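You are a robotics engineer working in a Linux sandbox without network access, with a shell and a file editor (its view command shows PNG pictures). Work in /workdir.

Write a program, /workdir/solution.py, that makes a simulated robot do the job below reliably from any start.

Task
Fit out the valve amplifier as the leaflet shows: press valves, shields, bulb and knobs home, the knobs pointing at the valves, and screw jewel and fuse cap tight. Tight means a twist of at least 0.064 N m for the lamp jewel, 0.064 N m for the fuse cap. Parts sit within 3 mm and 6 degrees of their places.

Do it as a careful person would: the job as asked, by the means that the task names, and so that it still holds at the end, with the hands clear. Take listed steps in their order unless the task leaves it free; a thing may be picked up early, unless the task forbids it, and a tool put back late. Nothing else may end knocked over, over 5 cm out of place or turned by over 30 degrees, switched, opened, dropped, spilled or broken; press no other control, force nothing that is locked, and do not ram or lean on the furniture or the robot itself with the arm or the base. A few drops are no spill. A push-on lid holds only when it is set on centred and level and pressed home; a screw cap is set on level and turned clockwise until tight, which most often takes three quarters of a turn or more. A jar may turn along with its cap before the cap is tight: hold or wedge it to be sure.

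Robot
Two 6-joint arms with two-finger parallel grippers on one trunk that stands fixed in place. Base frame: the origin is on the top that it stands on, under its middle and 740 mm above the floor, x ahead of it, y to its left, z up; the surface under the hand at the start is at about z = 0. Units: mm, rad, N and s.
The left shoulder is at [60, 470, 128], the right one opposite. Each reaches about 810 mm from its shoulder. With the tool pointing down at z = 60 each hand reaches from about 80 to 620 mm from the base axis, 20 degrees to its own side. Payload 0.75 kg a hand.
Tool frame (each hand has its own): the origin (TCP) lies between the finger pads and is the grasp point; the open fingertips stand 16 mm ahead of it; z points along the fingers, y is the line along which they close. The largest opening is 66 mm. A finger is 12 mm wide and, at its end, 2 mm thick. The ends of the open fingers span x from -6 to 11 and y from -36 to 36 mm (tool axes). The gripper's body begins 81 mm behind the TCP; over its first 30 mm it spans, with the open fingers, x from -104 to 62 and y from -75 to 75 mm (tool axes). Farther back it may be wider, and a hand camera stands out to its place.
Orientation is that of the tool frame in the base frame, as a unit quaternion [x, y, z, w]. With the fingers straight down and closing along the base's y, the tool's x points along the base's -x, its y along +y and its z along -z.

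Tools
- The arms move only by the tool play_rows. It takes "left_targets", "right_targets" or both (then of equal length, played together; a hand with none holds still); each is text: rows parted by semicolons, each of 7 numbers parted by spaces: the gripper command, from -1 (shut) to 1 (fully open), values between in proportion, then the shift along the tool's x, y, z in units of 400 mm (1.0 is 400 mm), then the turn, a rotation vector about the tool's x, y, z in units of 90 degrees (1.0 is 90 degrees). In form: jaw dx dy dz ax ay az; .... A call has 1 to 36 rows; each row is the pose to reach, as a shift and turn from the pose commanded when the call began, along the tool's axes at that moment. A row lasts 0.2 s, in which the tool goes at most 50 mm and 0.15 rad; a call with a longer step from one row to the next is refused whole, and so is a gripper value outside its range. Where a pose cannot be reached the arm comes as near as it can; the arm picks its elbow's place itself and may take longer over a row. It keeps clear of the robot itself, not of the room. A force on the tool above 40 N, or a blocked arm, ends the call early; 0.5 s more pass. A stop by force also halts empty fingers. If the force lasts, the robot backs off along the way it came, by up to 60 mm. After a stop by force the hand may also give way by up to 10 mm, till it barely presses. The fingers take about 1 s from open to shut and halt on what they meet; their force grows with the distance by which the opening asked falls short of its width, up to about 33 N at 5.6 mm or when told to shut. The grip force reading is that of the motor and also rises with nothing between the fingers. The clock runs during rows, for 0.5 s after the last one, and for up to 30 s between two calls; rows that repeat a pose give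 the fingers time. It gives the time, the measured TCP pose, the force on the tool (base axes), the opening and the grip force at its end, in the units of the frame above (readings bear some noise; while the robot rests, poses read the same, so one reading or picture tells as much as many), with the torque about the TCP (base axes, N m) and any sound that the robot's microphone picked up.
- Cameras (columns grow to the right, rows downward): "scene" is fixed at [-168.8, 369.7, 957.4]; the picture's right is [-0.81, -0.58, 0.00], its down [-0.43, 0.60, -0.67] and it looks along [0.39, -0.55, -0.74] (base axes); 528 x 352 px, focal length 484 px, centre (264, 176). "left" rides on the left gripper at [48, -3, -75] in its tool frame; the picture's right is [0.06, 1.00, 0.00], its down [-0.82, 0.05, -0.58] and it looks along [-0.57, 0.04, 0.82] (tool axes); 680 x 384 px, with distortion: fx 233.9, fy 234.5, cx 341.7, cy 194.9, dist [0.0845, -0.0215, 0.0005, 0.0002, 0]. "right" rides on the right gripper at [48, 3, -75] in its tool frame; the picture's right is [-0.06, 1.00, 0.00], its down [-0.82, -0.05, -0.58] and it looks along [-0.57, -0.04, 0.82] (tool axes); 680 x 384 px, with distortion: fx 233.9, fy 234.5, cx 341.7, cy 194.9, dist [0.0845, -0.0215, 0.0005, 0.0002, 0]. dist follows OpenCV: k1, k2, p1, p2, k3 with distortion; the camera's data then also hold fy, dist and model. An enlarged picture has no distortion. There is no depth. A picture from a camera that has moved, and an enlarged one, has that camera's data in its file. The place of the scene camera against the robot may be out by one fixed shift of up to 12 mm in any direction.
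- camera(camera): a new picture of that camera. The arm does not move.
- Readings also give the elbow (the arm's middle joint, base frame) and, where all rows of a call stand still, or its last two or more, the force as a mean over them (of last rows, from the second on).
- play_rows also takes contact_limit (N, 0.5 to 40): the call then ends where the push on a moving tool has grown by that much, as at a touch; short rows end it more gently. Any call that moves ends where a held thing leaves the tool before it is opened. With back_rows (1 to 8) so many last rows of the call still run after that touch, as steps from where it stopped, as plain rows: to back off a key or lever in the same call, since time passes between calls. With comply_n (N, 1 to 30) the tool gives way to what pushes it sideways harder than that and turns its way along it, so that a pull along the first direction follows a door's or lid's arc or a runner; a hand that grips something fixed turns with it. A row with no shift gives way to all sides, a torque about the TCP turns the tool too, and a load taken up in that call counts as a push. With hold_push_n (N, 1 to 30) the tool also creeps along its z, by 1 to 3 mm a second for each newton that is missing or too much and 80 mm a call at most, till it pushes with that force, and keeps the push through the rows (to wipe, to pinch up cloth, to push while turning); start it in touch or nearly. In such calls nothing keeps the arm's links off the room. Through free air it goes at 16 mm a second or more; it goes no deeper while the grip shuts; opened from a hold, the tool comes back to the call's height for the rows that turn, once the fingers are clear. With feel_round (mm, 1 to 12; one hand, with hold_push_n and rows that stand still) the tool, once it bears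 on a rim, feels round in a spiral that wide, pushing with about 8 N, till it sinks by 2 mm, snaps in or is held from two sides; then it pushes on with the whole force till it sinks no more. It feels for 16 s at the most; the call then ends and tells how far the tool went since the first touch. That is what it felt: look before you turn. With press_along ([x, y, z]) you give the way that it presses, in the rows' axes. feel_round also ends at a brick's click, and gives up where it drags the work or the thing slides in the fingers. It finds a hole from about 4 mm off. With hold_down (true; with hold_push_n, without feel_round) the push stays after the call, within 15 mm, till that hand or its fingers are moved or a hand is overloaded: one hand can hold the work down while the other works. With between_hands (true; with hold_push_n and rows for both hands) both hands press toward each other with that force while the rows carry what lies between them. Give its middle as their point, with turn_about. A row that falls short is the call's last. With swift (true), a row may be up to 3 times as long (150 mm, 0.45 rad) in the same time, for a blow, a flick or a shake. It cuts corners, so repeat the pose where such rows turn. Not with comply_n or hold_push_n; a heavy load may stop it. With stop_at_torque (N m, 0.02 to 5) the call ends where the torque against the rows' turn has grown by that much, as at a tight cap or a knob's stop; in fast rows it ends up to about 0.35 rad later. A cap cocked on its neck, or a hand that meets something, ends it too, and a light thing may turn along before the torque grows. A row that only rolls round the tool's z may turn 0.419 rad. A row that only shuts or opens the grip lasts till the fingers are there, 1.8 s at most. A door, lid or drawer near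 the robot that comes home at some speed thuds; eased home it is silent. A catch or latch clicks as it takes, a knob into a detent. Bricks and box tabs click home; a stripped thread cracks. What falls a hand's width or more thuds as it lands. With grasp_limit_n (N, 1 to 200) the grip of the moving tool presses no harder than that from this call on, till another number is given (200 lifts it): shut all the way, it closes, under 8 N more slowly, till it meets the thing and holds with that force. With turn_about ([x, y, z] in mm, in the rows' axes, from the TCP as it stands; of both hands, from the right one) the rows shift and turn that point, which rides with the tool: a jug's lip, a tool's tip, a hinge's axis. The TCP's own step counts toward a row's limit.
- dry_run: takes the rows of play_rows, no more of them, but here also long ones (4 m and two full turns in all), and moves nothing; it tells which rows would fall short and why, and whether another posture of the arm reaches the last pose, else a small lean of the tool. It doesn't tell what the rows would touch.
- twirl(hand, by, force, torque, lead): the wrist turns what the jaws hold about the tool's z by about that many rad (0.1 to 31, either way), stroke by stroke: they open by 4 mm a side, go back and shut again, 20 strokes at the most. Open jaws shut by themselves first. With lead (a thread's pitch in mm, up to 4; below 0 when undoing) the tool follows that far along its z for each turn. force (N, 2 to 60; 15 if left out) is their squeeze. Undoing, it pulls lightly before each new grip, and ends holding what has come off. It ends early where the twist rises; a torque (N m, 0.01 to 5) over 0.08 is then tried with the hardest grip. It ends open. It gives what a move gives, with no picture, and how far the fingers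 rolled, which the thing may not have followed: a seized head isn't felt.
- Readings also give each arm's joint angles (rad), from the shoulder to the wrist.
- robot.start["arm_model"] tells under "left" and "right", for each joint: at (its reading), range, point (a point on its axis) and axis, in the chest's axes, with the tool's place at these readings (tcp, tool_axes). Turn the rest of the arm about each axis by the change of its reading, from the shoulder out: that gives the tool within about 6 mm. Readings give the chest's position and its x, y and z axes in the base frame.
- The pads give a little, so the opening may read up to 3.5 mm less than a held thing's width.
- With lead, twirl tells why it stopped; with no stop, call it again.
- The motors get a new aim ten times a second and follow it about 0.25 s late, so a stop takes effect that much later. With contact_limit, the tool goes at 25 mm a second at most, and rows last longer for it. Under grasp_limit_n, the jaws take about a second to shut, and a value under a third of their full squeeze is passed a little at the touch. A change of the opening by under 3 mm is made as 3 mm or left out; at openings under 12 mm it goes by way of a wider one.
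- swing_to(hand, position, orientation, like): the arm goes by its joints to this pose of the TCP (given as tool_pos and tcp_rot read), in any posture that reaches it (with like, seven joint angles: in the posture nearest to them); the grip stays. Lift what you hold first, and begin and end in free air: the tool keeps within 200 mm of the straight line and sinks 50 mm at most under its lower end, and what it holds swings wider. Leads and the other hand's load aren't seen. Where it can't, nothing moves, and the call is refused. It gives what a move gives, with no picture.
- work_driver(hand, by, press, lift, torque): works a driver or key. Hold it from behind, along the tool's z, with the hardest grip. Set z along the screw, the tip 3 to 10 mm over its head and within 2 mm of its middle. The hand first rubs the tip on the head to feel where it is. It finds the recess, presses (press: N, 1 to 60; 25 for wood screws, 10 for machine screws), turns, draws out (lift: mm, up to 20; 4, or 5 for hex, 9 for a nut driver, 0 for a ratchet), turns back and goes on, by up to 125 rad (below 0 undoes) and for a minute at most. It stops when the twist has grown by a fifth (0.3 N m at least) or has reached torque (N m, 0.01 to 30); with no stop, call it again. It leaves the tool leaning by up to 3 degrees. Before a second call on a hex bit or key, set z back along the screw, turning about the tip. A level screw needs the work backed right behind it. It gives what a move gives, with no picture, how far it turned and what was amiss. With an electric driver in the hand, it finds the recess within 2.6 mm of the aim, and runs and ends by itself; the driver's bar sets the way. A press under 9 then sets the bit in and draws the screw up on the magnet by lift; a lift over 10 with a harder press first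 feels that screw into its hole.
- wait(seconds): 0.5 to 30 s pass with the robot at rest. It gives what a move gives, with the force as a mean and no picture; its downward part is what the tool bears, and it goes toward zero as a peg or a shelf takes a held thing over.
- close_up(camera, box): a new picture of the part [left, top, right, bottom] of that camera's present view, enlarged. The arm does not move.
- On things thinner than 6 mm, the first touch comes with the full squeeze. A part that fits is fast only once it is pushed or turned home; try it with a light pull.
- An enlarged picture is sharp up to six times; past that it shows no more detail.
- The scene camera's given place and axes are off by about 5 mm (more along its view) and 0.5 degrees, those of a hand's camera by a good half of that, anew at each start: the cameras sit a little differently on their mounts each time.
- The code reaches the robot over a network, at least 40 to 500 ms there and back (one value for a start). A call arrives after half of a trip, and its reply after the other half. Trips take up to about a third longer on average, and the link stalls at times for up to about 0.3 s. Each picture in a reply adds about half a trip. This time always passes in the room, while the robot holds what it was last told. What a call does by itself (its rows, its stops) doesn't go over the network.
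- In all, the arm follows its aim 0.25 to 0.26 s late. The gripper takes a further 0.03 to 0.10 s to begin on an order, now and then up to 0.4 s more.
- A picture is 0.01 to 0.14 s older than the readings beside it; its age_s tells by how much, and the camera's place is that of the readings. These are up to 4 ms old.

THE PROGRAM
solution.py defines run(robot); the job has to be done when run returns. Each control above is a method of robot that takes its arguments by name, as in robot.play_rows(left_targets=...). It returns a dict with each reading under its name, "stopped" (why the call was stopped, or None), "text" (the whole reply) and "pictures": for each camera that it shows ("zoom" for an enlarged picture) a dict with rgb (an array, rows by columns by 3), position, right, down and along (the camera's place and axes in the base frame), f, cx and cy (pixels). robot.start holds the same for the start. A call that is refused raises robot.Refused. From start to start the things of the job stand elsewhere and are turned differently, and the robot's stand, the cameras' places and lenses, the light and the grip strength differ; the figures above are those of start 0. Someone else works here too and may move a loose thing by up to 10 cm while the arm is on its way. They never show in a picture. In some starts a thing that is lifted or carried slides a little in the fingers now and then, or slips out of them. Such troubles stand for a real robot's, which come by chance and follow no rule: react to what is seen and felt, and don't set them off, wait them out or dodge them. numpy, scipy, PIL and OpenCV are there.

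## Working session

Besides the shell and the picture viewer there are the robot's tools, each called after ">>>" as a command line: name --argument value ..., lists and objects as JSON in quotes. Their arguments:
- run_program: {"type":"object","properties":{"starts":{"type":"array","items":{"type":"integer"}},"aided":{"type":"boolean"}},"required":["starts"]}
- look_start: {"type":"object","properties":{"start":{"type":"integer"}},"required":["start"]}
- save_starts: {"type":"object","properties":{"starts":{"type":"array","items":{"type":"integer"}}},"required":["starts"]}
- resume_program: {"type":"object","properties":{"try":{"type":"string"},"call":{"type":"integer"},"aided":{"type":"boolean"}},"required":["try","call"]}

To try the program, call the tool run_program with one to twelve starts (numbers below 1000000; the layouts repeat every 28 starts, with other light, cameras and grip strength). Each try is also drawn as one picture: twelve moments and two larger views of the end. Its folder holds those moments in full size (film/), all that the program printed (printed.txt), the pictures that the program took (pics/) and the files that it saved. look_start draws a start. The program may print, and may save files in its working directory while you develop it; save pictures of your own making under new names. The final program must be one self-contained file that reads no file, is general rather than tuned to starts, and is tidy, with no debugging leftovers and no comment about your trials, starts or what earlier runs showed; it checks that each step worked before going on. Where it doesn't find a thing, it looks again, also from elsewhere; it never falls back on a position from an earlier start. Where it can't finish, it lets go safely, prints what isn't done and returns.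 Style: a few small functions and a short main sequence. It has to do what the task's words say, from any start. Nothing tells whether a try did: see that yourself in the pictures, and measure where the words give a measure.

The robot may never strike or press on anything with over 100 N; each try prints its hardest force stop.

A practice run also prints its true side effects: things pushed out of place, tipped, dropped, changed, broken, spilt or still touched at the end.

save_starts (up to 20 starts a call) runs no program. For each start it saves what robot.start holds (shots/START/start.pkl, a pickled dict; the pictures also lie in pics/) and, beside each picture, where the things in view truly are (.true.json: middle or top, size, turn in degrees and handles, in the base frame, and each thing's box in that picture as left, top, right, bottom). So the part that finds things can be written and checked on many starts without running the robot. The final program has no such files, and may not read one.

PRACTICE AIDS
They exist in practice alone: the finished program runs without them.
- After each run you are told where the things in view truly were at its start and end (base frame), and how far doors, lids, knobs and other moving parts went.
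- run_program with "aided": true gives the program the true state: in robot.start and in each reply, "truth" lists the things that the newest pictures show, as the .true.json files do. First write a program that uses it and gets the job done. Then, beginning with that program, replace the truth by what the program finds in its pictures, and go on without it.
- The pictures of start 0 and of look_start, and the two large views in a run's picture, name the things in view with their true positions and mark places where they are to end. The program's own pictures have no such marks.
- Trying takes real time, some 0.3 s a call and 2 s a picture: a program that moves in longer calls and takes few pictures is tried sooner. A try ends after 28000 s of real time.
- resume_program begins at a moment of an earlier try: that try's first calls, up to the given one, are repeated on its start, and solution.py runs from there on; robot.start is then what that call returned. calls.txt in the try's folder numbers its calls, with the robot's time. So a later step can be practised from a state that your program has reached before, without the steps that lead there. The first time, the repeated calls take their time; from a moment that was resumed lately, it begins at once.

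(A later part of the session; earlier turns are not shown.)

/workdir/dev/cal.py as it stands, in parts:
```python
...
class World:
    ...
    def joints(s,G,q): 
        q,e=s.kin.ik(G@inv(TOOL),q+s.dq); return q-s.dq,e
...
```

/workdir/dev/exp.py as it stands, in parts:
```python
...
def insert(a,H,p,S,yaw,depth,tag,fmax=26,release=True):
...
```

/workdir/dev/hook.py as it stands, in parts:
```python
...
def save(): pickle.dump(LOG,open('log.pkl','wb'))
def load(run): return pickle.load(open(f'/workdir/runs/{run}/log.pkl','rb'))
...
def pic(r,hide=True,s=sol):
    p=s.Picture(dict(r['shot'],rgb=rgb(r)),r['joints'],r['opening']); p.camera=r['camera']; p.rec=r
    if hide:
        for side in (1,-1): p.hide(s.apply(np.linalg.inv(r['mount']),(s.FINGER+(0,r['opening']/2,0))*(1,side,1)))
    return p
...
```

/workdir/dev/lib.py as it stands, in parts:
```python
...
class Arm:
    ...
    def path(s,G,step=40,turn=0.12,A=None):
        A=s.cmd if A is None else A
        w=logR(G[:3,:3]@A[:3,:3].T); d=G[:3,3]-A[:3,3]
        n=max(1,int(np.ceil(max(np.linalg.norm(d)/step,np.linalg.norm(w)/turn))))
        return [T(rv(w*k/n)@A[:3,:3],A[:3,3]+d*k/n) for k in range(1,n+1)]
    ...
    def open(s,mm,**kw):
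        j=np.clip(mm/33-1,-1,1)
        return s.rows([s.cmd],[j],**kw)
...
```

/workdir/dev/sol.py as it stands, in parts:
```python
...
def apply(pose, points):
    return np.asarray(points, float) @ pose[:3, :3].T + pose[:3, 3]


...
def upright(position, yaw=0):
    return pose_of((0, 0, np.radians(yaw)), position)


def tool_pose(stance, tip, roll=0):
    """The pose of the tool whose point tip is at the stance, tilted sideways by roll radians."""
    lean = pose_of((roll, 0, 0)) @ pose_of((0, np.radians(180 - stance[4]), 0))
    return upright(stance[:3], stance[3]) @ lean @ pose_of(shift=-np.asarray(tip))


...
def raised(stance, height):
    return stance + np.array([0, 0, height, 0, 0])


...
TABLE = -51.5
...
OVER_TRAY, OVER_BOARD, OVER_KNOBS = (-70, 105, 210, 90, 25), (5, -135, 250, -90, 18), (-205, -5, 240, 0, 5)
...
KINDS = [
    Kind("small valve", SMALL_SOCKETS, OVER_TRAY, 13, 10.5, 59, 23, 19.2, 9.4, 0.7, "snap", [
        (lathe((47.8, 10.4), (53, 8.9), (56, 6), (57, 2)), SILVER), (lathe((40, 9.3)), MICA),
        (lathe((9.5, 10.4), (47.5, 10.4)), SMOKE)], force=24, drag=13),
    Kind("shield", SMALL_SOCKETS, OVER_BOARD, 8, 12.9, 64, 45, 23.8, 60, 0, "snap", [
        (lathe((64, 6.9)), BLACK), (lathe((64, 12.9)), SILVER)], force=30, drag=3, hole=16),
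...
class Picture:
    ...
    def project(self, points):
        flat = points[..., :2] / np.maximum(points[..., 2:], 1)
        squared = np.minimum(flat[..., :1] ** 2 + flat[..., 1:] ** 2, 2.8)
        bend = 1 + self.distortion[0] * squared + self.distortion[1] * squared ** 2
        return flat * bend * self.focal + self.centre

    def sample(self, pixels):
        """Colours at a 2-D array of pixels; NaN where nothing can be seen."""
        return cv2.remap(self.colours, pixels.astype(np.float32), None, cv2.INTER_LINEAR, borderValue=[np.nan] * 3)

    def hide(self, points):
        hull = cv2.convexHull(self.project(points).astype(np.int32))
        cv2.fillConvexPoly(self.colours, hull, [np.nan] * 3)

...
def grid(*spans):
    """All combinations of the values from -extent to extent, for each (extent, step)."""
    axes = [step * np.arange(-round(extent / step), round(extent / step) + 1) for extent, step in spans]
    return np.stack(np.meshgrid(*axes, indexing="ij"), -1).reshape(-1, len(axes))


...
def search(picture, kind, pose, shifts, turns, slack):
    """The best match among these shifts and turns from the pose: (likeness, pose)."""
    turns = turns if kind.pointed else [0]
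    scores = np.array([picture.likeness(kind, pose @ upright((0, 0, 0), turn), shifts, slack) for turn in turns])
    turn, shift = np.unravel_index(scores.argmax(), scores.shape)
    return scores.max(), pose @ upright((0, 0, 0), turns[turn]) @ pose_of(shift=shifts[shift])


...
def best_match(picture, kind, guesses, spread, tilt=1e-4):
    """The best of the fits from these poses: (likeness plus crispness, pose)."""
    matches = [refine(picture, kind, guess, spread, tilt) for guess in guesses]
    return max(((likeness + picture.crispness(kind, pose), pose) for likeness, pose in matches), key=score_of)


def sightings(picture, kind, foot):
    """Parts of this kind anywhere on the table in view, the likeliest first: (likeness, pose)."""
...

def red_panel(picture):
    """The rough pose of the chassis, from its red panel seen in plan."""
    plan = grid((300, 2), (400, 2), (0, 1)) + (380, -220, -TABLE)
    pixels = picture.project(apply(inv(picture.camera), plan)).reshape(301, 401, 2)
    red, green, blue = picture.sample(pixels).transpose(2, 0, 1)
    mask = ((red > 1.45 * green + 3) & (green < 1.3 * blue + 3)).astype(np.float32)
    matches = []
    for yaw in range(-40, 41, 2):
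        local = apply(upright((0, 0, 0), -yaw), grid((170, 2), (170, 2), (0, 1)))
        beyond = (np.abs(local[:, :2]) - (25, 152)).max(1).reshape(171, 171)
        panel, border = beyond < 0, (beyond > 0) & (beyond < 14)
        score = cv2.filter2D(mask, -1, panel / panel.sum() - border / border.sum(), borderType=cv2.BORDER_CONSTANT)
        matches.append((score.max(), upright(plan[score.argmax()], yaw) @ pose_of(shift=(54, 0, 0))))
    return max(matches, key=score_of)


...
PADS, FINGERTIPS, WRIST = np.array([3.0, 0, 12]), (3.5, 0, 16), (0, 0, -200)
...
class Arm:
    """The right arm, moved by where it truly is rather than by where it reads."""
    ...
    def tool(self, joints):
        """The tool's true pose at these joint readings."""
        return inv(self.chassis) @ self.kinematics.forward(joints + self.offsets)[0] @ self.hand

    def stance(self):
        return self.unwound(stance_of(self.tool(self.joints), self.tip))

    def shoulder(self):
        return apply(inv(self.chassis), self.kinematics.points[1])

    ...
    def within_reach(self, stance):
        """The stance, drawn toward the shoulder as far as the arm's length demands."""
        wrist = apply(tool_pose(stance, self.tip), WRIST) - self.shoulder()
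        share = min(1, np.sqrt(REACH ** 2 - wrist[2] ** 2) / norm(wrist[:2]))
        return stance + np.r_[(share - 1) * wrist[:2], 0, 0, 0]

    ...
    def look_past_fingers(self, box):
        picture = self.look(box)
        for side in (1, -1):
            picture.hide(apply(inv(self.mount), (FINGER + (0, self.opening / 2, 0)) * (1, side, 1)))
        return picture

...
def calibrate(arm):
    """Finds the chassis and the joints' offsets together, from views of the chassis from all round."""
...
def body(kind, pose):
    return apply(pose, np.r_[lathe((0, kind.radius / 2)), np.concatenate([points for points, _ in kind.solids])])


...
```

>>> save_starts --starts '[6104,6105,6106,6107,6108,6109,6110,6111,6112,6113,6114,6115,6116,6117,6118,6119,6120,6121,6122,6123]'

```text
shots/6104: start.pkl, pics/000_scene.true.json, pics/000_right.true.json, pics/000_left.true.json
shots/6105: start.pkl, pics/000_scene.true.json, pics/000_right.true.json, pics/000_left.true.json
shots/6106: start.pkl, pics/000_scene.true.json, pics/000_right.true.json, pics/000_left.true.json
shots/6107: start.pkl, pics/000_scene.true.json, pics/000_right.true.json, pics/000_left.true.json
shots/6108: start.pkl, pics/000_scene.true.json, pics/000_right.true.json, pics/000_left.true.json
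shots/6109: start.pkl, pics/000_scene.true.json, pics/000_right.true.json, pics/000_left.true.json
shots/6110: start.pkl, pics/000_scene.true.json, pics/000_right.true.json, pics/000_left.true.json
shots/6111: start.pkl, pics/000_scene.true.json, pics/000_right.true.json, pics/000_left.true.json
shots/6112: start.pkl, pics/000_scene.true.json, pics/000_right.true.json, pics/000_left.true.json
shots/6113: start.pkl, pics/000_scene.true.json, pics/000_right.true.json, pics/000_left.true.json
shots/6114: start.pkl, pics/000_scene.true.json, pics/000_right.true.json, pics/000_left.true.json
shots/6115: start.pkl, pics/000_scene.true.json, pics/000_right.true.json, pics/000_left.true.json
shots/6116: start.pkl, pics/000_scene.true.json, pics/000_right.true.json, pics/000_left.true.json
shots/6117: start.pkl, pics/000_scene.true.json, pics/000_right.true.json, pics/000_left.true.json
shots/6118: start.pkl, pics/000_scene.true.json, pics/000_right.true.json, pics/000_left.true.json
shots/6119: start.pkl, pics/000_scene.true.json, pics/000_right.true.json, pics/000_left.true.json
shots/6120: start.pkl, pics/000_scene.true.json, pics/000_right.true.json, pics/000_left.true.json
shots/6121: start.pkl, pics/000_scene.true.json, pics/000_right.true.json, pics/000_left.true.json
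shots/6122: start.pkl, pics/000_scene.true.json, pics/000_right.true.json, pics/000_left.true.json
shots/6123: start.pkl, pics/000_scene.true.json, pics/000_right.true.json, pics/000_left.true.json
```

>>> save_starts --starts '[6124,6125,6126,6127,6128,6129,6130,6131,6132,6133,6134,6135,6136,6137,6138,6139,6140,6141,6142,6143]'

```text
shots/6124: start.pkl, pics/000_scene.true.json, pics/000_right.true.json, pics/000_left.true.json
shots/6125: start.pkl, pics/000_scene.true.json, pics/000_right.true.json, pics/000_left.true.json
shots/6126: start.pkl, pics/000_scene.true.json, pics/000_right.true.json, pics/000_left.true.json
shots/6127: start.pkl, pics/000_scene.true.json, pics/000_right.true.json, pics/000_left.true.json
shots/6128: start.pkl, pics/000_scene.true.json, pics/000_right.true.json, pics/000_left.true.json
shots/6129: start.pkl, pics/000_scene.true.json, pics/000_right.true.json, pics/000_left.true.json
shots/6130: start.pkl, pics/000_scene.true.json, pics/000_right.true.json, pics/000_left.true.json
shots/6131: start.pkl, pics/000_scene.true.json, pics/000_right.true.json, pics/000_left.true.json
shots/6132: start.pkl, pics/000_scene.true.json, pics/000_right.true.json, pics/000_left.true.json
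shots/6133: start.pkl, pics/000_scene.true.json, pics/000_right.true.json, pics/000_left.true.json
shots/6134: start.pkl, pics/000_scene.true.json, pics/000_right.true.json, pics/000_left.true.json
shots/6135: start.pkl, pics/000_scene.true.json, pics/000_right.true.json, pics/000_left.true.json
shots/6136: start.pkl, pics/000_scene.true.json, pics/000_right.true.json, pics/000_left.true.json
shots/6137: start.pkl, pics/000_scene.true.json, pics/000_right.true.json, pics/000_left.true.json
shots/6138: start.pkl, pics/000_scene.true.json, pics/000_right.true.json, pics/000_left.true.json
shots/6139: start.pkl, pics/000_scene.true.json, pics/000_right.true.json, pics/000_left.true.json
shots/6140: start.pkl, pics/000_scene.true.json, pics/000_right.true.json, pics/000_left.true.json
shots/6141: start.pkl, pics/000_scene.true.json, pics/000_right.true.json, pics/000_left.true.json
shots/6142: start.pkl, pics/000_scene.true.json, pics/000_right.true.json, pics/000_left.true.json
shots/6143: start.pkl, pics/000_scene.true.json, pics/000_right.true.json, pics/000_left.true.json
```

```bash
cd /workdir/dev; cat > replay.py <<'E'
"""dev only: replays calibration and the first survey of a try from its saved pictures"""
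import sys,glob,json,pickle,os,numpy as np,cv2
sys.path.insert(0,'/workdir/dev')
import sol
class Done(Exception): pass
def shots(run):
    for f in sorted(glob.glob(f'/workdir/runs/{run}/pics/*.png')):
        if os.path.basename(f).startswith('000'): continue
        d=json.load(open(f[:-3]+'json')); d={k:np.array(v) if isinstance(v,list) else v for k,v in d.items()}
        d['rgb']=cv2.imread(f)[...,::-1].copy(); d['file']=f
        yield d
class Fake:
    Refused=KeyError
    def __init__(s,run):
        s.start=pickle.load(open('/workdir/shots/%s/start.pkl'%run.split('start')[1],'rb')); s.it=shots(run); s.seen=[]
    def camera(s,**k):
        d=next(s.it); s.seen.append(d); return dict(pictures=dict(right=d,zoom=d))
    close_up=camera
def replay(run,s=sol,after=3):
    r=Fake(run); a=s.Arm(r); recs=[]
    a.move=lambda *x,**k:None; a.travel=a.move
    def grip(o): a.opening=o
    a.grip=grip
    look=a.look
    def lk(box=None):
        p=look(box); a.joints=p.joints; recs.append((r.seen[-1],p.joints,a.opening)); return p
    a.look=lk
    s.calibrate(a)
    for i in range(after): a.look((0,0,1,1))
    out=[]
    for d,j,o in recs:
        sh=dict(d); sh['jpg']=cv2.imencode('.png',sh.pop('rgb'))[1]
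        out.append(dict(shot=sh,joints=j,opening=o,camera=a.tool(j)@a.mount,mount=a.mount,chassis=a.chassis,tag='lookout' if 'zoom' in d['file'] else ''))
    return out
if __name__=='__main__':
    os.makedirs('/workdir/dev/rep',exist_ok=True)
    for d in sorted(sum([glob.glob('/workdir/runs/'+a+'*') for a in sys.argv[1:]],[])):
        run=os.path.basename(d); L=replay(run); pickle.dump(L,open(f'/workdir/dev/rep/{run}.pkl','wb')); print(run,len(L),L[-1]['chassis'][:3,3].round(1),flush=True)
E
export OMP_NUM_THREADS=1; time (python replay.py 053 > /tmp/a.txt & python replay.py 052 > /tmp/b.txt; wait); cat /tmp/a.txt /tmp/b.txt; (python replay.py 045 > /tmp/c.txt 2>&1 &) ; python - <<'E'
import pickle
G=pickle.load(open('/workdir/dev/gt.pkl','rb')); print(list(G)); 
E
```

```text
053_start5012 13 [ 373.6 -210.6   50.2]
053_start5041 13 [ 374.1 -206.7   50.5]
053_start5070 13 [ 382.7 -213.    51.6]
053_start5099 13 [ 384.4 -217.9   49.2]
053_start5128 13 [ 368.9 -198.9   50.5]
053_start5157 13 [ 373.6 -209.    51.6]
053_start5186 13 [ 380.7 -208.    51.6]
053_start5215 13 [ 375.  -210.1   49. ]
053_start5248 13 [ 387.  -210.6   51.7]
053_start5278 13 [ 376.5 -212.4   53. ]
053_start5314 13 [ 385.9 -217.5   51.3]
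053_start5343 13 [ 379.2 -203.2   51.1]
052_start4012 13 [ 381.5 -215.2   52.3]
052_start4041 13 [ 376.2 -207.1   55.3]
052_start4070 13 [ 384.3 -213.9   49.9]
052_start4099 13 [ 390.3 -217.2   48.5]
052_start4129 13 [ 387.1 -214.4   52.2]
052_start4159 13 [ 375.8 -216.2   49.4]
052_start4188 13 [ 374.9 -208.2   52. ]
052_start4217 13 [ 375.5 -203.8   51.9]
052_start4246 13 [ 371.7 -201.3   52.6]
052_start4275 13 [ 379.8 -205.5   49.4]
052_start4304 13 [ 375.2 -209.7   51.2]
052_start4333 13 [ 381.5 -201.1   49.1]
['024_start1', '024_start12', '024_start13', '024_start14', '024_start17', '024_start2', '024_start3', '024_start5', '024_start7', '024_start9']
real	1m44.581s
user	3m21.193s
sys	0m1.740s
```

```bash
cd /workdir/dev; cat > t_wb.py <<'E'
from hook import *
from sol import *
import glob
def runs():
    for f in sorted(glob.glob('rep/*.pkl')): yield os.path.basename(f)[:-4],pickle.load(open(f,'rb'))
def med(p,pts):
    c=p.sample(p.project(apply(inv(p.camera),pts))[None])[0]
    return np.nanmedian(c,0)
TOP=grid((3,3),(140,5),(0,1))+(-24,0,0)
TOP2=grid((3,3),(140,5),(0,1))+(27,0,0)
PANEL=grid((20,4),(140,5),(0,1))+(-54,0,0)
if __name__=='__main__':
  for run,L in runs():
    P=[pic(r) for r in L]
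    top=np.array([med(p,TOP) for p in P[3:10]]); top2=np.array([med(p,TOP2) for p in P[3:10]]); pan=np.array([med(p,PANEL) for p in P[3:10]])
    tab=[np.nanmedian(p.colours.reshape(-1,3),0) for p in P[10:13]]
    print(run[4:],'top',np.nanmedian(top,0).round(),top[:,1].round(),'pan',np.nanmedian(pan,0).round(),'table',*[t.round() for t in tab])
E
python t_wb.py 2>/dev/null; python - <<'E'
import glob,cv2,numpy as np,os
rows=[]
for d in glob.glob('/workdir/shots/*'):
    im=cv2.imread(d+'/pics/000_right.png')[...,::-1].astype(float)
    r,g,b=im.transpose(2,0,1)
    v=im.reshape(-1,3); l=v.mean(1); hi=v[(l>np.percentile(l,80))&(l<np.percentile(l,95))].mean(0)
    lap=np.abs(cv2.Laplacian(cv2.GaussianBlur(g,(0,0),0.7),cv2.CV_64F)); 
    dark=l.reshape(g.shape)<np.percentile(l,25); noise=np.median(np.abs(g-cv2.GaussianBlur(g,(0,0),1.5))[dark])
    rows.append((int(os.path.basename(d)),hi.mean(),np.log(hi[0]/hi[2]),np.log(hi[1]/np.sqrt(hi[0]*hi[2])),np.percentile(lap,98)/hi.mean()*100,noise/hi.mean()*100,np.percentile(l,10)/hi.mean()))
R=np.array(rows); np.save('/workdir/dev/casts.npy',R)
for i,n in enumerate(['bright','warm','green','sharp','noise','black'],1):
    o=np.argsort(R[:,i]); print(n,'median %.2f'%np.median(R[:,i]),'low',[(int(R[k,0]),round(float(R[k,i]),2)) for k in o[:5]],'high',[(int(R[k,0]),round(float(R[k,i]),2)) for k in o[::-1][:6]])
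E
```

```text
start3019 top [147. 142. 124.] [146. 136. 119. 147. 164. 113. 142.] pan [89. 53. 49.] table [ 83.  97. 104.] [ 96. 111. 121.] [103. 116. 119.]
start3036 top [155. 147. 128.] [155. 141. 129. 147. 190. 133. 164.] pan [97. 55. 50.] table [110. 122. 121.] [103. 119. 130.] [110. 124. 132.]
start4012 top [133. 127. 105.] [137. 108. 107. 127. 160. 105. 130.] pan [82. 48. 41.] table [69. 81. 85.] [ 97. 112. 118.] [ 99. 113. 107.]
start4041 top [141. 131. 114.] [138. 131. 108. 130. 176. 109. 145.] pan [90. 51. 46.] table [ 81.  94. 104.] [100. 111. 115.] [112. 121. 120.]
start4070 top [159. 155. 140.] [171. 158. 135. 155. 199. 144. 154.] pan [100.  61.  58.] table [107. 122. 125.] [108. 128. 142.] [116. 134. 141.]
start4099 top [137. 122.  99.] [135. 117. 110. 122. 164. 114. 123.] pan [87. 45. 38.] table [89. 92. 87.] [100. 108. 110.] [ 99. 106. 107.]
start4129 top [158. 151. 133.] [165. 149. 135. 151. 183. 127. 156.] pan [100.  58.  54.] table [ 87. 103. 113.] [105. 120. 131.] [122. 138. 140.]
start4159 top [126. 122. 109.] [134. 121. 104. 123. 154. 108. 122.] pan [79. 45. 42.] table [63. 77. 86.] [ 80.  94. 104.] [ 97. 112. 112.]
start4188 top [134. 128. 113.] [143. 120. 114. 128. 174. 119. 158.] pan [89. 51. 47.] table [ 81.  95. 103.] [ 93. 106. 108.] [105. 116. 123.]
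start4217 top [138. 139. 125.] [153. 139. 117. 129. 173. 126. 146.] pan [86. 52. 50.] table [ 82.  97. 103.] [106. 129. 147.] [108. 130. 136.]
start4246 top [137. 133. 118.] [144. 133. 117. 129. 167. 104. 146.] pan [84. 49. 46.] table [77. 89. 90.] [ 88. 103. 116.] [102. 117. 120.]
start4275 top [140. 132. 112.] [144. 132. 123. 125. 179. 115. 153.] pan [93. 49. 45.] table [ 80.  94. 103.] [ 93. 105. 110.] [ 99. 109. 106.]
start4304 top [129. 124. 110.] [127. 111.  95. 124. 150. 103. 125.] pan [78. 46. 43.] table [75. 86. 93.] [ 87. 102. 113.] [ 91. 104. 109.]
start4333 top [132. 124. 111.] [132. 124. 115. 124. 152. 112. 134.] pan [85. 47. 43.] table [87. 99. 96.] [ 91. 103. 113.] [100. 110. 114.]
start5012 top [125. 116.  98.] [128. 116.  94. 126. 152. 101. 108.] pan [81. 44. 39.] table [77. 83. 87.] [79. 88. 94.] [ 92.  99. 100.]
start5041 top [155. 144. 119.] [150. 144. 130. 142. 195. 125. 145.] pan [98. 54. 47.] table [86. 97. 98.] [100. 111. 114.] [119. 132. 126.]
start5070 top [145. 137. 121.] [146. 123. 118. 137. 169. 123. 149.] pan [91. 51. 47.] table [ 86. 101. 112.] [104. 118. 128.] [106. 116. 123.]
start5099 top [128. 122. 106.] [132. 120. 107. 122. 160. 112. 129.] pan [80. 45. 41.] table [ 81.  94. 101.] [ 88. 102. 111.] [ 95. 107. 109.]
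start5128 top [143. 133. 118.] [144. 128. 113. 133. 161. 118. 148.] pan [89. 50. 46.] table [69. 80. 91.] [ 84.  93. 102.] [ 89.  96. 101.]
start5157 top [123. 118. 103.] [131. 118.  99. 110. 152. 102. 133.] pan [78. 44. 41.] table [74. 80. 84.] [ 82.  94. 101.] [82. 91. 96.]
start5186 top [136. 128. 110.] [128. 121. 104. 128. 171. 121. 132.] pan [84. 49. 43.] table [80. 92. 98.] [ 94. 108. 116.] [103. 116. 115.]
start5215 top [122. 117. 102.] [132. 114. 107. 117. 164. 103. 122.] pan [78. 45. 41.] table [78. 91. 94.] [ 89. 105. 117.] [100. 114. 113.]
start5248 top [173. 140. 109.] [158. 140. 123. 137. 197. 132. 159.] pan [116.  55.  44.] table [106.  99.  90.] [108. 104. 101.] [121. 115. 109.]
start5278 top [135. 130. 114.] [148. 123. 109. 130. 166. 114. 150.] pan [84. 49. 44.] table [ 74.  89. 100.] [ 98. 114. 124.] [105. 120. 118.]
start5314 top [140. 130. 110.] [143. 130. 107. 124. 189. 114. 142.] pan [89. 50. 43.] table [79. 91. 96.] [ 89. 100. 104.] [ 94. 104. 108.]
start5343 top [135. 123. 103.] [136. 120. 118. 123. 156. 111. 137.] pan [90. 47. 41.] table [80. 86. 89.] [ 95. 105. 110.] [107. 114. 114.]
bright median 160.87 low [(6069, 104.36), (6095, 123.98), (6105, 129.79), (5215, 135.94), (4099, 136.51)] high [(6045, 192.68), (6076, 188.79), (6097, 188.78), (6053, 188.33), (6054, 187.41), (12, 186.88)]
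warm median 0.10 low [(6005, -0.07), (6120, -0.01), (4217, -0.01), (19, 0.0), (6115, 0.0)] high [(5248, 0.36), (6034, 0.28), (3195, 0.25), (6132, 0.23), (4099, 0.21), (6093, 0.21)]
green median 0.01 low [(6108, -0.02), (5248, -0.01), (6014, -0.01), (6062, -0.01), (6067, -0.01)] high [(4012, 0.04), (6044, 0.04), (6129, 0.04), (6027, 0.04), (6048, 0.03), (6136, 0.03)]
sharp median 18.40 low [(6133, 10.45), (6010, 10.67), (4041, 10.84), (6050, 10.89), (6064, 10.91)] high [(6002, 28.38), (6074, 27.74), (6109, 27.65), (6134, 26.6), (6099, 26.09), (6065, 25.93)]
noise median 0.53 low [(3253, 0.28), (6114, 0.3), (4217, 0.31), (6133, 0.31), (5041, 0.31)] high [(6038, 1.1), (6025, 1.07), (6056, 1.07), (3311, 1.05), (4275, 1.04), (6122, 1.03)]
black median 0.19 low [(6069, 0.16), (6109, 0.17), (6056, 0.17), (6025, 0.17), (6060, 0.17)] high [(14, 0.22), (6045, 0.21), (1, 0.21), (6131, 0.21), (6129, 0.21), (6097, 0.21)]
```

```bash
cd /workdir/dev; cat > t_wb2.py <<'E'
from t_wb import *
import warnings; warnings.simplefilter('ignore')
mode=sys.argv[1]
for run,L in runs():
    if not any(a in run for a in sys.argv[2:]): continue
    P=[pic(r) for r in L]
    top=np.nanmedian([med(p,TOP) for p in P[3:10]],0)
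    gain=np.array([138,131,114])/top if mode=='wb' else np.ones(3)
    out=run[4:]
    for p,lk in zip(P[10:13],(OVER_BOARD, OVER_KNOBS, OVER_TRAY)):
        if lk==OVER_KNOBS: continue
        p.colours*=gain.astype(np.float32)
        for k in sorted([k for k in KINDS if k.lookout==lk],key=lambda k:-k.radius):
            f=sightings(p,k,k.foot); n=len(k.places)
            for s,q in f[:n]: p.hide(apply(inv(p.camera),body(k,q)))
            out+=' | %s %.0f>%.0f'%(k.name[:2]+k.name[-1],100*f[n-1][0],100*f[n][0] if len(f)>n else 0)
    print(out,flush=True)
E
export OMP_NUM_THREADS=1; time (python t_wb2.py raw 053 4099 3195 4217 4070 > /tmp/a.txt & python t_wb2.py wb 053 4099 3195 4217 4070 > /tmp/b.txt; wait); cat /tmp/a.txt; echo; cat /tmp/b.txt
cd /workdir; python - <<'E'
from PIL import Image, ImageDraw
names=[6069,6095,6105,6045,6076,6005,6034,6132,6133,6010,6038,6120]
im=Image.new('RGB',(453*3,256*4))
for i,n in enumerate(names):
    p=Image.open(f'shots/{n}/pics/000_right.png').convert('RGB').resize((453,256))
    ImageDraw.Draw(p).text((5,5),str(n),fill=(255,255,0))
    im.paste(p,((i%3)*453,(i//3)*256))
im.save('/tmp/starts.png')
E
```

```text
start4070 | shd 87>21 | jel 97>29 | fup 82>49 | bub 90>51 | fue 94>61 | rer 78>37 | poe 68>24 | sme 70>28
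start4099 | shd 100>23 | jel 98>36 | fup 71>37 | bub 82>40 | fue 96>58 | rer 85>38 | poe 62>22 | sme 62>24
start4217 | shd 100>25 | jel 97>29 | fup 88>45 | bub 89>46 | fue 90>59 | rer 76>43 | poe 62>24 | sme 57>30
start5012 | shd 100>22 | jel 98>33 | fup 93>39 | bub 84>50 | fue 93>63 | rer 83>41 | poe 70>27 | sme 57>26
start5041 | shd 100>25 | jel 97>31 | fup 65>37 | bub 84>38 | fue 94>60 | rer 86>46 | poe 57>18 | sme 73>22
start5070 | shd 100>26 | jel 95>33 | fup 89>36 | bub 94>44 | fue 95>46 | rer 86>45 | poe 68>23 | sme 63>26
start5099 | shd 100>24 | jel 98>31 | fup 72>37 | bub 88>42 | fue 95>49 | rer 75>46 | poe 72>25 | sme 57>30
start5128 | shd 100>25 | jel 98>31 | fup 93>30 | bub 89>48 | fue 88>45 | rer 84>41 | poe 68>25 | sme 51>23
start5157 | shd 100>38 | jel 86>35 | fup 99>45 | bub 86>47 | fue 79>55 | rer 75>41 | poe 75>25 | sme 38>30
start5186 | shd 100>28 | jel 96>40 | fup 79>49 | bub 89>44 | fue 97>59 | rer 86>48 | poe 71>27 | sme 67>27
start5215 | shd 100>23 | jel 86>35 | fup 93>40 | bub 87>50 | fue 94>43 | rer 83>44 | poe 75>23 | sme 57>30
start5248 | shd 98>34 | jel 99>42 | fup 73>36 | bub 68>45 | fue 91>50 | rer 58>36 | poe 28>24 | sme 57>25
start5278 | shd 100>23 | jel 98>32 | fup 90>30 | bub 88>45 | fue 93>40 | rer 85>43 | poe 71>23 | sme 58>29
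start5314 | shd 100>26 | jel 100>43 | fup 92>43 | bub 86>47 | fue 96>58 | rer 86>42 | poe 65>23 | sme 63>25
start5343 | shd 100>25 | jel 99>30 | fup 79>39 | bub 79>41 | fue 85>62 | rer 87>45 | poe 67>18 | sme 68>21

start4070 | shd 100>25 | jel 98>31 | fup 88>49 | bub 89>48 | fue 99>60 | rer 83>41 | poe 74>25 | sme 64>26
start4099 | shd 100>23 | jel 97>34 | fup 75>41 | bub 90>50 | fue 97>61 | rer 86>42 | poe 67>22 | sme 69>27
start4217 | shd 100>26 | jel 98>30 | fup 91>40 | bub 86>42 | fue 89>58 | rer 78>47 | poe 63>22 | sme 65>25
start5012 | shd 100>24 | jel 99>34 | fup 90>41 | bub 89>51 | fue 96>64 | rer 85>40 | poe 69>22 | sme 66>27
start5041 | shd 100>25 | jel 96>29 | fup 65>38 | bub 87>38 | fue 92>62 | rer 90>48 | poe 62>22 | sme 61>27
start5070 | shd 100>26 | jel 95>33 | fup 90>39 | bub 94>42 | fue 94>46 | rer 85>47 | poe 70>20 | sme 59>26
start5099 | shd 100>25 | jel 98>33 | fup 73>38 | bub 88>45 | fue 97>55 | rer 77>46 | poe 69>23 | sme 65>29
start5128 | shd 100>24 | jel 97>31 | fup 93>31 | bub 88>47 | fue 87>45 | rer 84>42 | poe 68>25 | sme 47>24
start5157 | shd 100>32 | jel 90>34 | fup 100>47 | bub 88>50 | fue 82>57 | rer 78>47 | poe 76>22 | sme 50>29
start5186 | shd 100>28 | jel 96>40 | fup 80>49 | bub 90>44 | fue 97>60 | rer 86>47 | poe 71>25 | sme 68>27
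start5215 | shd 100>25 | jel 86>37 | fup 90>40 | bub 89>48 | fue 98>44 | rer 84>39 | poe 72>22 | sme 67>29
start5248 | shd 100>32 | jel 96>35 | fup 86>39 | bub 88>50 | fue 85>60 | rer 87>44 | poe 64>26 | sme 57>29
start5278 | shd 100>23 | jel 98>32 | fup 89>30 | bub 87>45 | fue 93>40 | rer 85>42 | poe 70>23 | sme 61>28
start5314 | shd 100>27 | jel 100>42 | fup 92>43 | bub 89>49 | fue 95>59 | rer 87>42 | poe 66>23 | sme 61>24
start5343 | shd 100>26 | jel 98>28 | fup 81>42 | bub 83>42 | fue 88>65 | rer 87>43 | poe 68>21 | sme 70>26
real	3m12.157s
user	5m18.442s
sys	0m2.096s
```

View /tmp/starts.png

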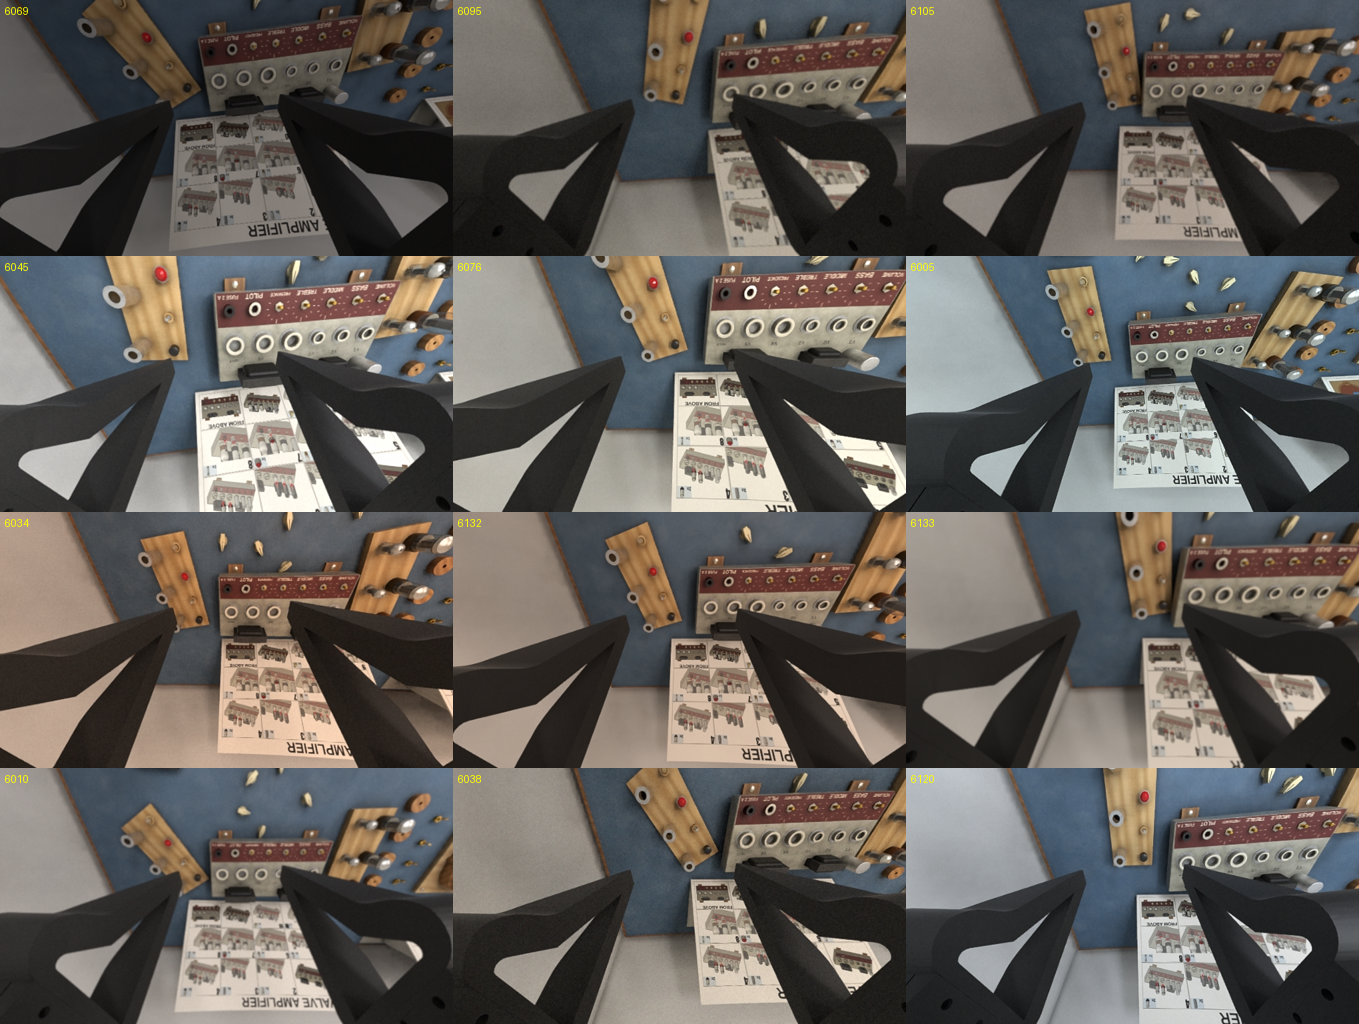

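```bash
cd /workdir; ls runs/053_start5157/pics | grep png | sed -n 28,48p | tr '\n' ' '; echo; sed -n 322,362p runs/053_start5157/calls.txt | tr '\n' ';'; cd dev; cat > t_red.py <<'E'
from t_wb import *
import inspect
src=inspect.getsource(sol.red_panel).replace("((red > 1.45 * green + 3) & (green < 1.3 * blue + 3))","((red > 1.3 * green) & (red * blue > 1.25 * green ** 2))").replace('def red_panel','def red2')
exec(src)
for run,L in runs():
    if not any(a in run for a in sys.argv[1:]): continue
    r=L[3]; out=run[4:]
    for g in ((1,1,1),(1.2,1,0.83),(0.85,1,1.18)):
        p=pic(r,False); p.camera=r['chassis']@r['camera']; p.colours*=np.float32(g)
        for f in (sol.red_panel,red2):
            s,c=f(p); out+=' %.2f/%.0f'%(s,norm(c[:2,3]-r['chassis'][:2,3]))
        out+=' |'
    print(out,flush=True)
E
python t_red.py 5248 4217 3195 5157 5215 4070 5012 2>/dev/null
```

```text
239_zoom.png 245_zoom.png 288_zoom.png 294_zoom.png 325_zoom.png 331_zoom.png 362_zoom.png 368_zoom.png 377_zoom.png 379_zoom.png 382_zoom.png 384_zoom.png 389_zoom.png 400_zoom.png 425_zoom.png 431_zoom.png 469_zoom.png 474_zoom.png 553_zoom.png 559_zoom.png 592_zoom.png 
322 432.5 s play_rows;323 434.4 s play_rows;324 437.2 s play_rows;325 437.3 s close_up;326 439.3 s play_rows;327 440.7 s play_rows;328 442.1 s play_rows;329 442.8 s play_rows;330 442.9 s close_up;331 443.8 s play_rows;332 444.7 s play_rows;333 445.7 s play_rows;334 447.9 s play_rows;335 449.1 s play_rows;336 449.9 s swing_to;337 450.9 s play_rows;338 457.0 s play_rows;339 457.1 s close_up;340 465.0 s play_rows;341 465.1 s close_up;342 486.4 s play_rows;343 486.5 s close_up;344 490.7 s play_rows;345 490.8 s close_up;346 492.4 s play_rows;347 493.8 s play_rows;348 495.2 s play_rows;349 495.9 s play_rows;350 496.0 s close_up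;351 496.8 s play_rows;352 497.8 s play_rows;353 498.8 s play_rows;354 499.9 s play_rows;355 501.1 s play_rows;356 502.3 s play_rows;357 504.1 s play_rows;358 507.7 s play_rows;359 509.3 s play_rows;360 510.1 s play_rows;361 510.1 s close_up;362 511.4 s play_rows;start3195 0.75/1 0.74/1 | 0.02/94 0.74/1 | 0.62/1 0.73/1 |
start4070 0.61/3 0.72/0 | 0.82/0 0.72/0 | 0.05/220 0.56/3 |
start4217 0.55/2 0.69/2 | 0.77/1 0.69/2 | 0.02/264 0.50/2 |
start5012 0.69/2 0.73/2 | 0.60/2 0.72/2 | 0.29/5 0.68/2 |
start5157 0.66/1 0.75/1 | 0.79/1 0.75/1 | 0.19/137 0.64/1 |
start5215 0.63/2 0.71/2 | 0.73/1 0.70/2 | 0.14/134 0.61/2 |
start5248 0.82/2 0.80/1 | 0.08/279 0.80/1 | 0.74/1 0.80/1 |
```

```bash
cd /workdir; python - <<'E'
from PIL import Image, ImageDraw
d='runs/053_start5157/pics/'
names=['362_zoom','368_zoom','037_zoom','382_zoom','384_zoom','389_zoom']
W,H=680,384
im=Image.new('RGB',(W*2,H*3))
for i,n in enumerate(names):
    p=Image.open(d+n+'.png').convert('RGB').resize((W,H))
    ImageDraw.Draw(p).text((5,5),n,fill=(255,255,0))
    im.paste(p,((i%2)*W,(i//2)*H))
im.save('/tmp/r5157.png')
E
cat runs/053_start5157/pics/368_zoom.json; echo; cat runs/053_start5157/pics/389_zoom.json
```

```text
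{"position": [347.0, 11.2, 190.2], "right": [-0.8303, 0.5571, 0.0136], "down": [0.3144, 0.4482, 0.8369], "along": [0.4601, 0.6992, -0.5473], "f": 389.6, "cx": 354.4, "cy": 310.2, "age_s": 0.037}
{"position": [342.1, 2.8, 168.0], "right": [-0.8302, 0.5566, 0.0316], "down": [0.2557, 0.3298, 0.9087], "along": [0.4954, 0.7625, -0.4162], "f": 325.1, "cx": 353.7, "cy": 258.8, "age_s": 0.023}
```

View /tmp/r5157.png

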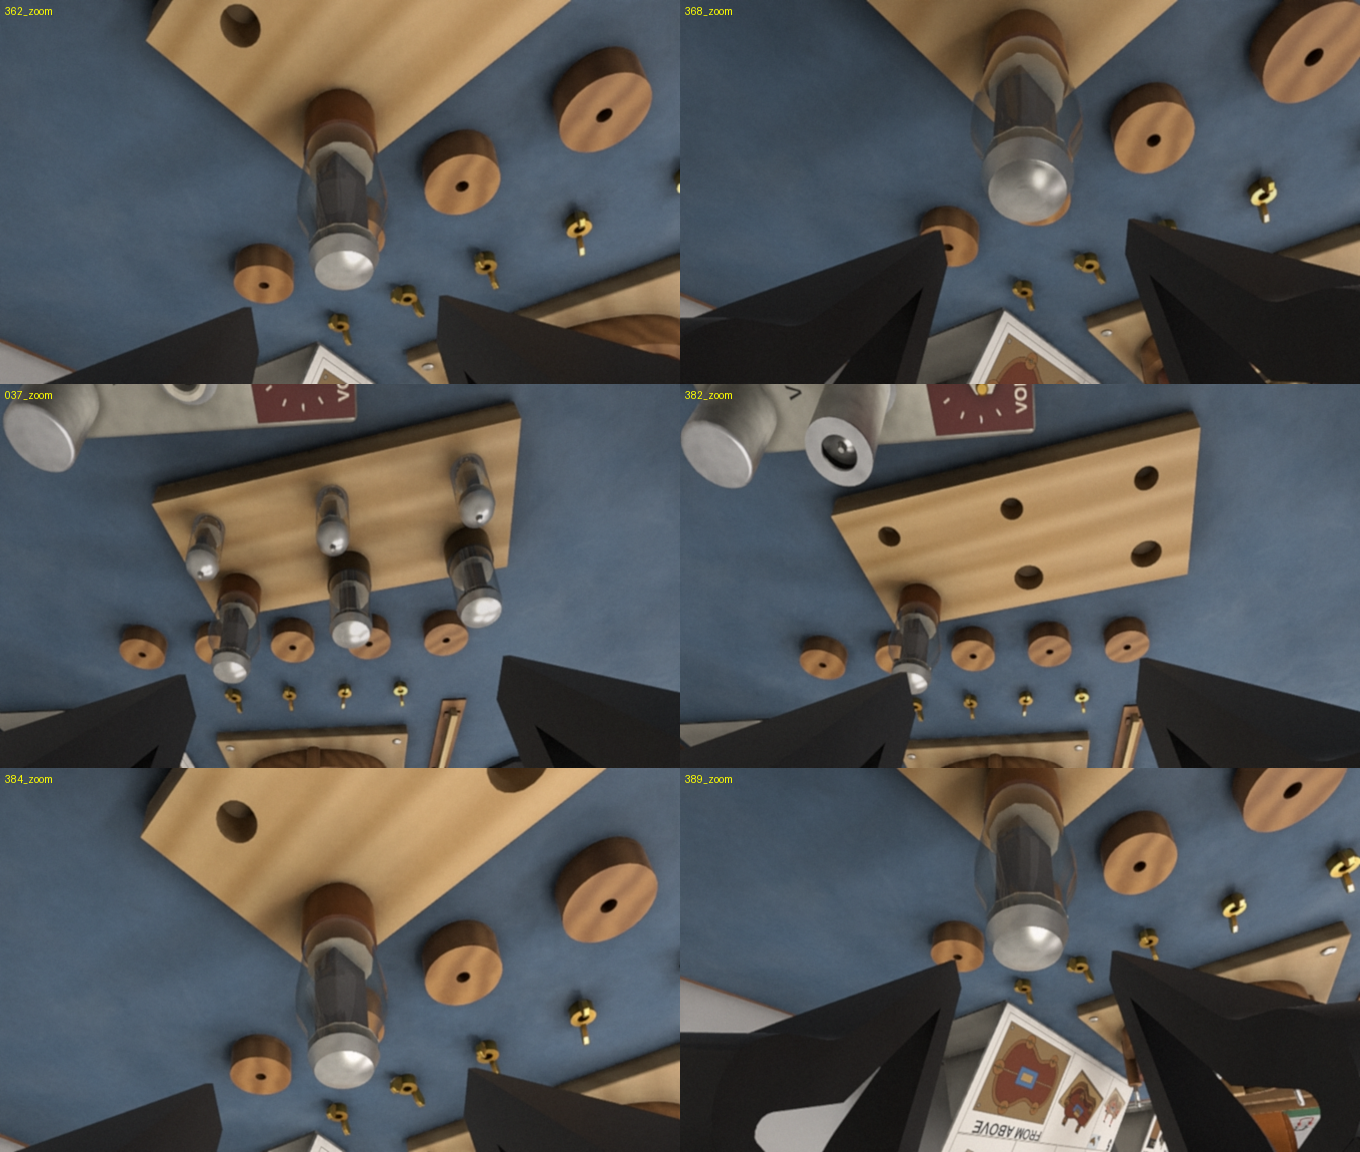

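```bash
cd /workdir/dev; cat > t_5157.py <<'E'
from replay import *
from sol import *
np.set_printoptions(precision=1,suppress=True,linewidth=170)
r=Fake('053_start5157'); a=Arm(r)
a.move=lambda *x,**k:None; a.travel=a.move
def grip(o): a.opening=o
a.grip=grip
look=a.look
def lk(box=None):
    p=look(box); a.joints=p.joints; return p
a.look=lk
calibrate(a)
k=KINDS[3]; pose=upright((390-378,68+210,TABLE+6))
while True:
    a.opening=48.4; p=a.look_past_fingers((0,0,1,1)); f=os.path.basename(r.seen[-1]['file'])
    if f[:3] in('362','368','384','389'):
        rough = search(p, k, pose, grid((10, 1), (10, 1), (0, 1)), [0], 0.7)[1]
        s,q=best_match(p,k,(pose,rough),(2,2,0.1))
        st=a.stance(); w=apply(tool_pose(st,PADS),WRIST)-a.shoulder()
        g=np.r_[q[:3,3]+(0,0,60),st[3],round(st[4],-1)]
        print(f,'stance',st,'valve',q[:3,3],round(s,2),'wrist',norm(w).round(1),'joints',a.joints.round(2).tolist())
        for h in (63,51,46,17,0): print('    h',h,(a.within_reach(raised(g,h))-raised(g,h))[:3], norm(apply(tool_pose(raised(g,h),PADS),WRIST)-a.shoulder()).round(1))
    if f[:3]=='389': break
E
python t_5157.py
```

```text
362_zoom.png stance [-26.7 217.6 130.4  59.   30.3] valve [ 13.2 279.2 -45.5] 1.75 wrist 511.8 joints [1.04, 0.34, 1.32, -0.02, 0.94, 0.03]
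    h 63 [0. 0. 0.] 558.9
    h 51 [0. 0. 0.] 555.0
    h 46 [0. 0. 0.] 553.5
    h 17 [0. 0. 0.] 545.3
    h 0 [0. 0. 0.] 541.2
368_zoom.png stance [ 12.1 280.1  75.1  60.3  20.9] valve [ 13.2 278.9 -45.5] 1.58 wrist 591.7 joints [1.03, 0.83, 0.62, -0.01, 1.31, -0.01]
    h 63 [-0.3 -0.5  0. ] 595.5
    h 51 [0. 0. 0.] 591.6
    h 46 [0. 0. 0.] 590.0
    h 17 [0. 0. 0.] 581.6
    h 0 [0. 0. 0.] 577.3
384_zoom.png stance [-27.2 214.1 122.   58.6  29.8] valve [ 13.3 278.9 -45.5] 1.82 wrist 506.7 joints [1.03, 0.33, 1.35, -0.02, 0.92, 0.03]
    h 63 [0. 0. 0.] 558.8
    h 51 [0. 0. 0.] 554.9
    h 46 [0. 0. 0.] 553.3
    h 17 [0. 0. 0.] 545.2
    h 0 [0. 0. 0.] 541.0
389_zoom.png stance [ 11.7 279.4  64.1  59.9  29.6] valve [ 13.5 279.2 -45.5] 1.58 wrist 555.6 joints [1.03, 0.66, 1.01, 0.01, 0.94, -0.01]
    h 63 [0. 0. 0.] 559.1
    h 51 [0. 0. 0.] 555.2
    h 46 [0. 0. 0.] 553.7
    h 17 [0. 0. 0.] 545.5
    h 0 [0. 0. 0.] 541.4
```

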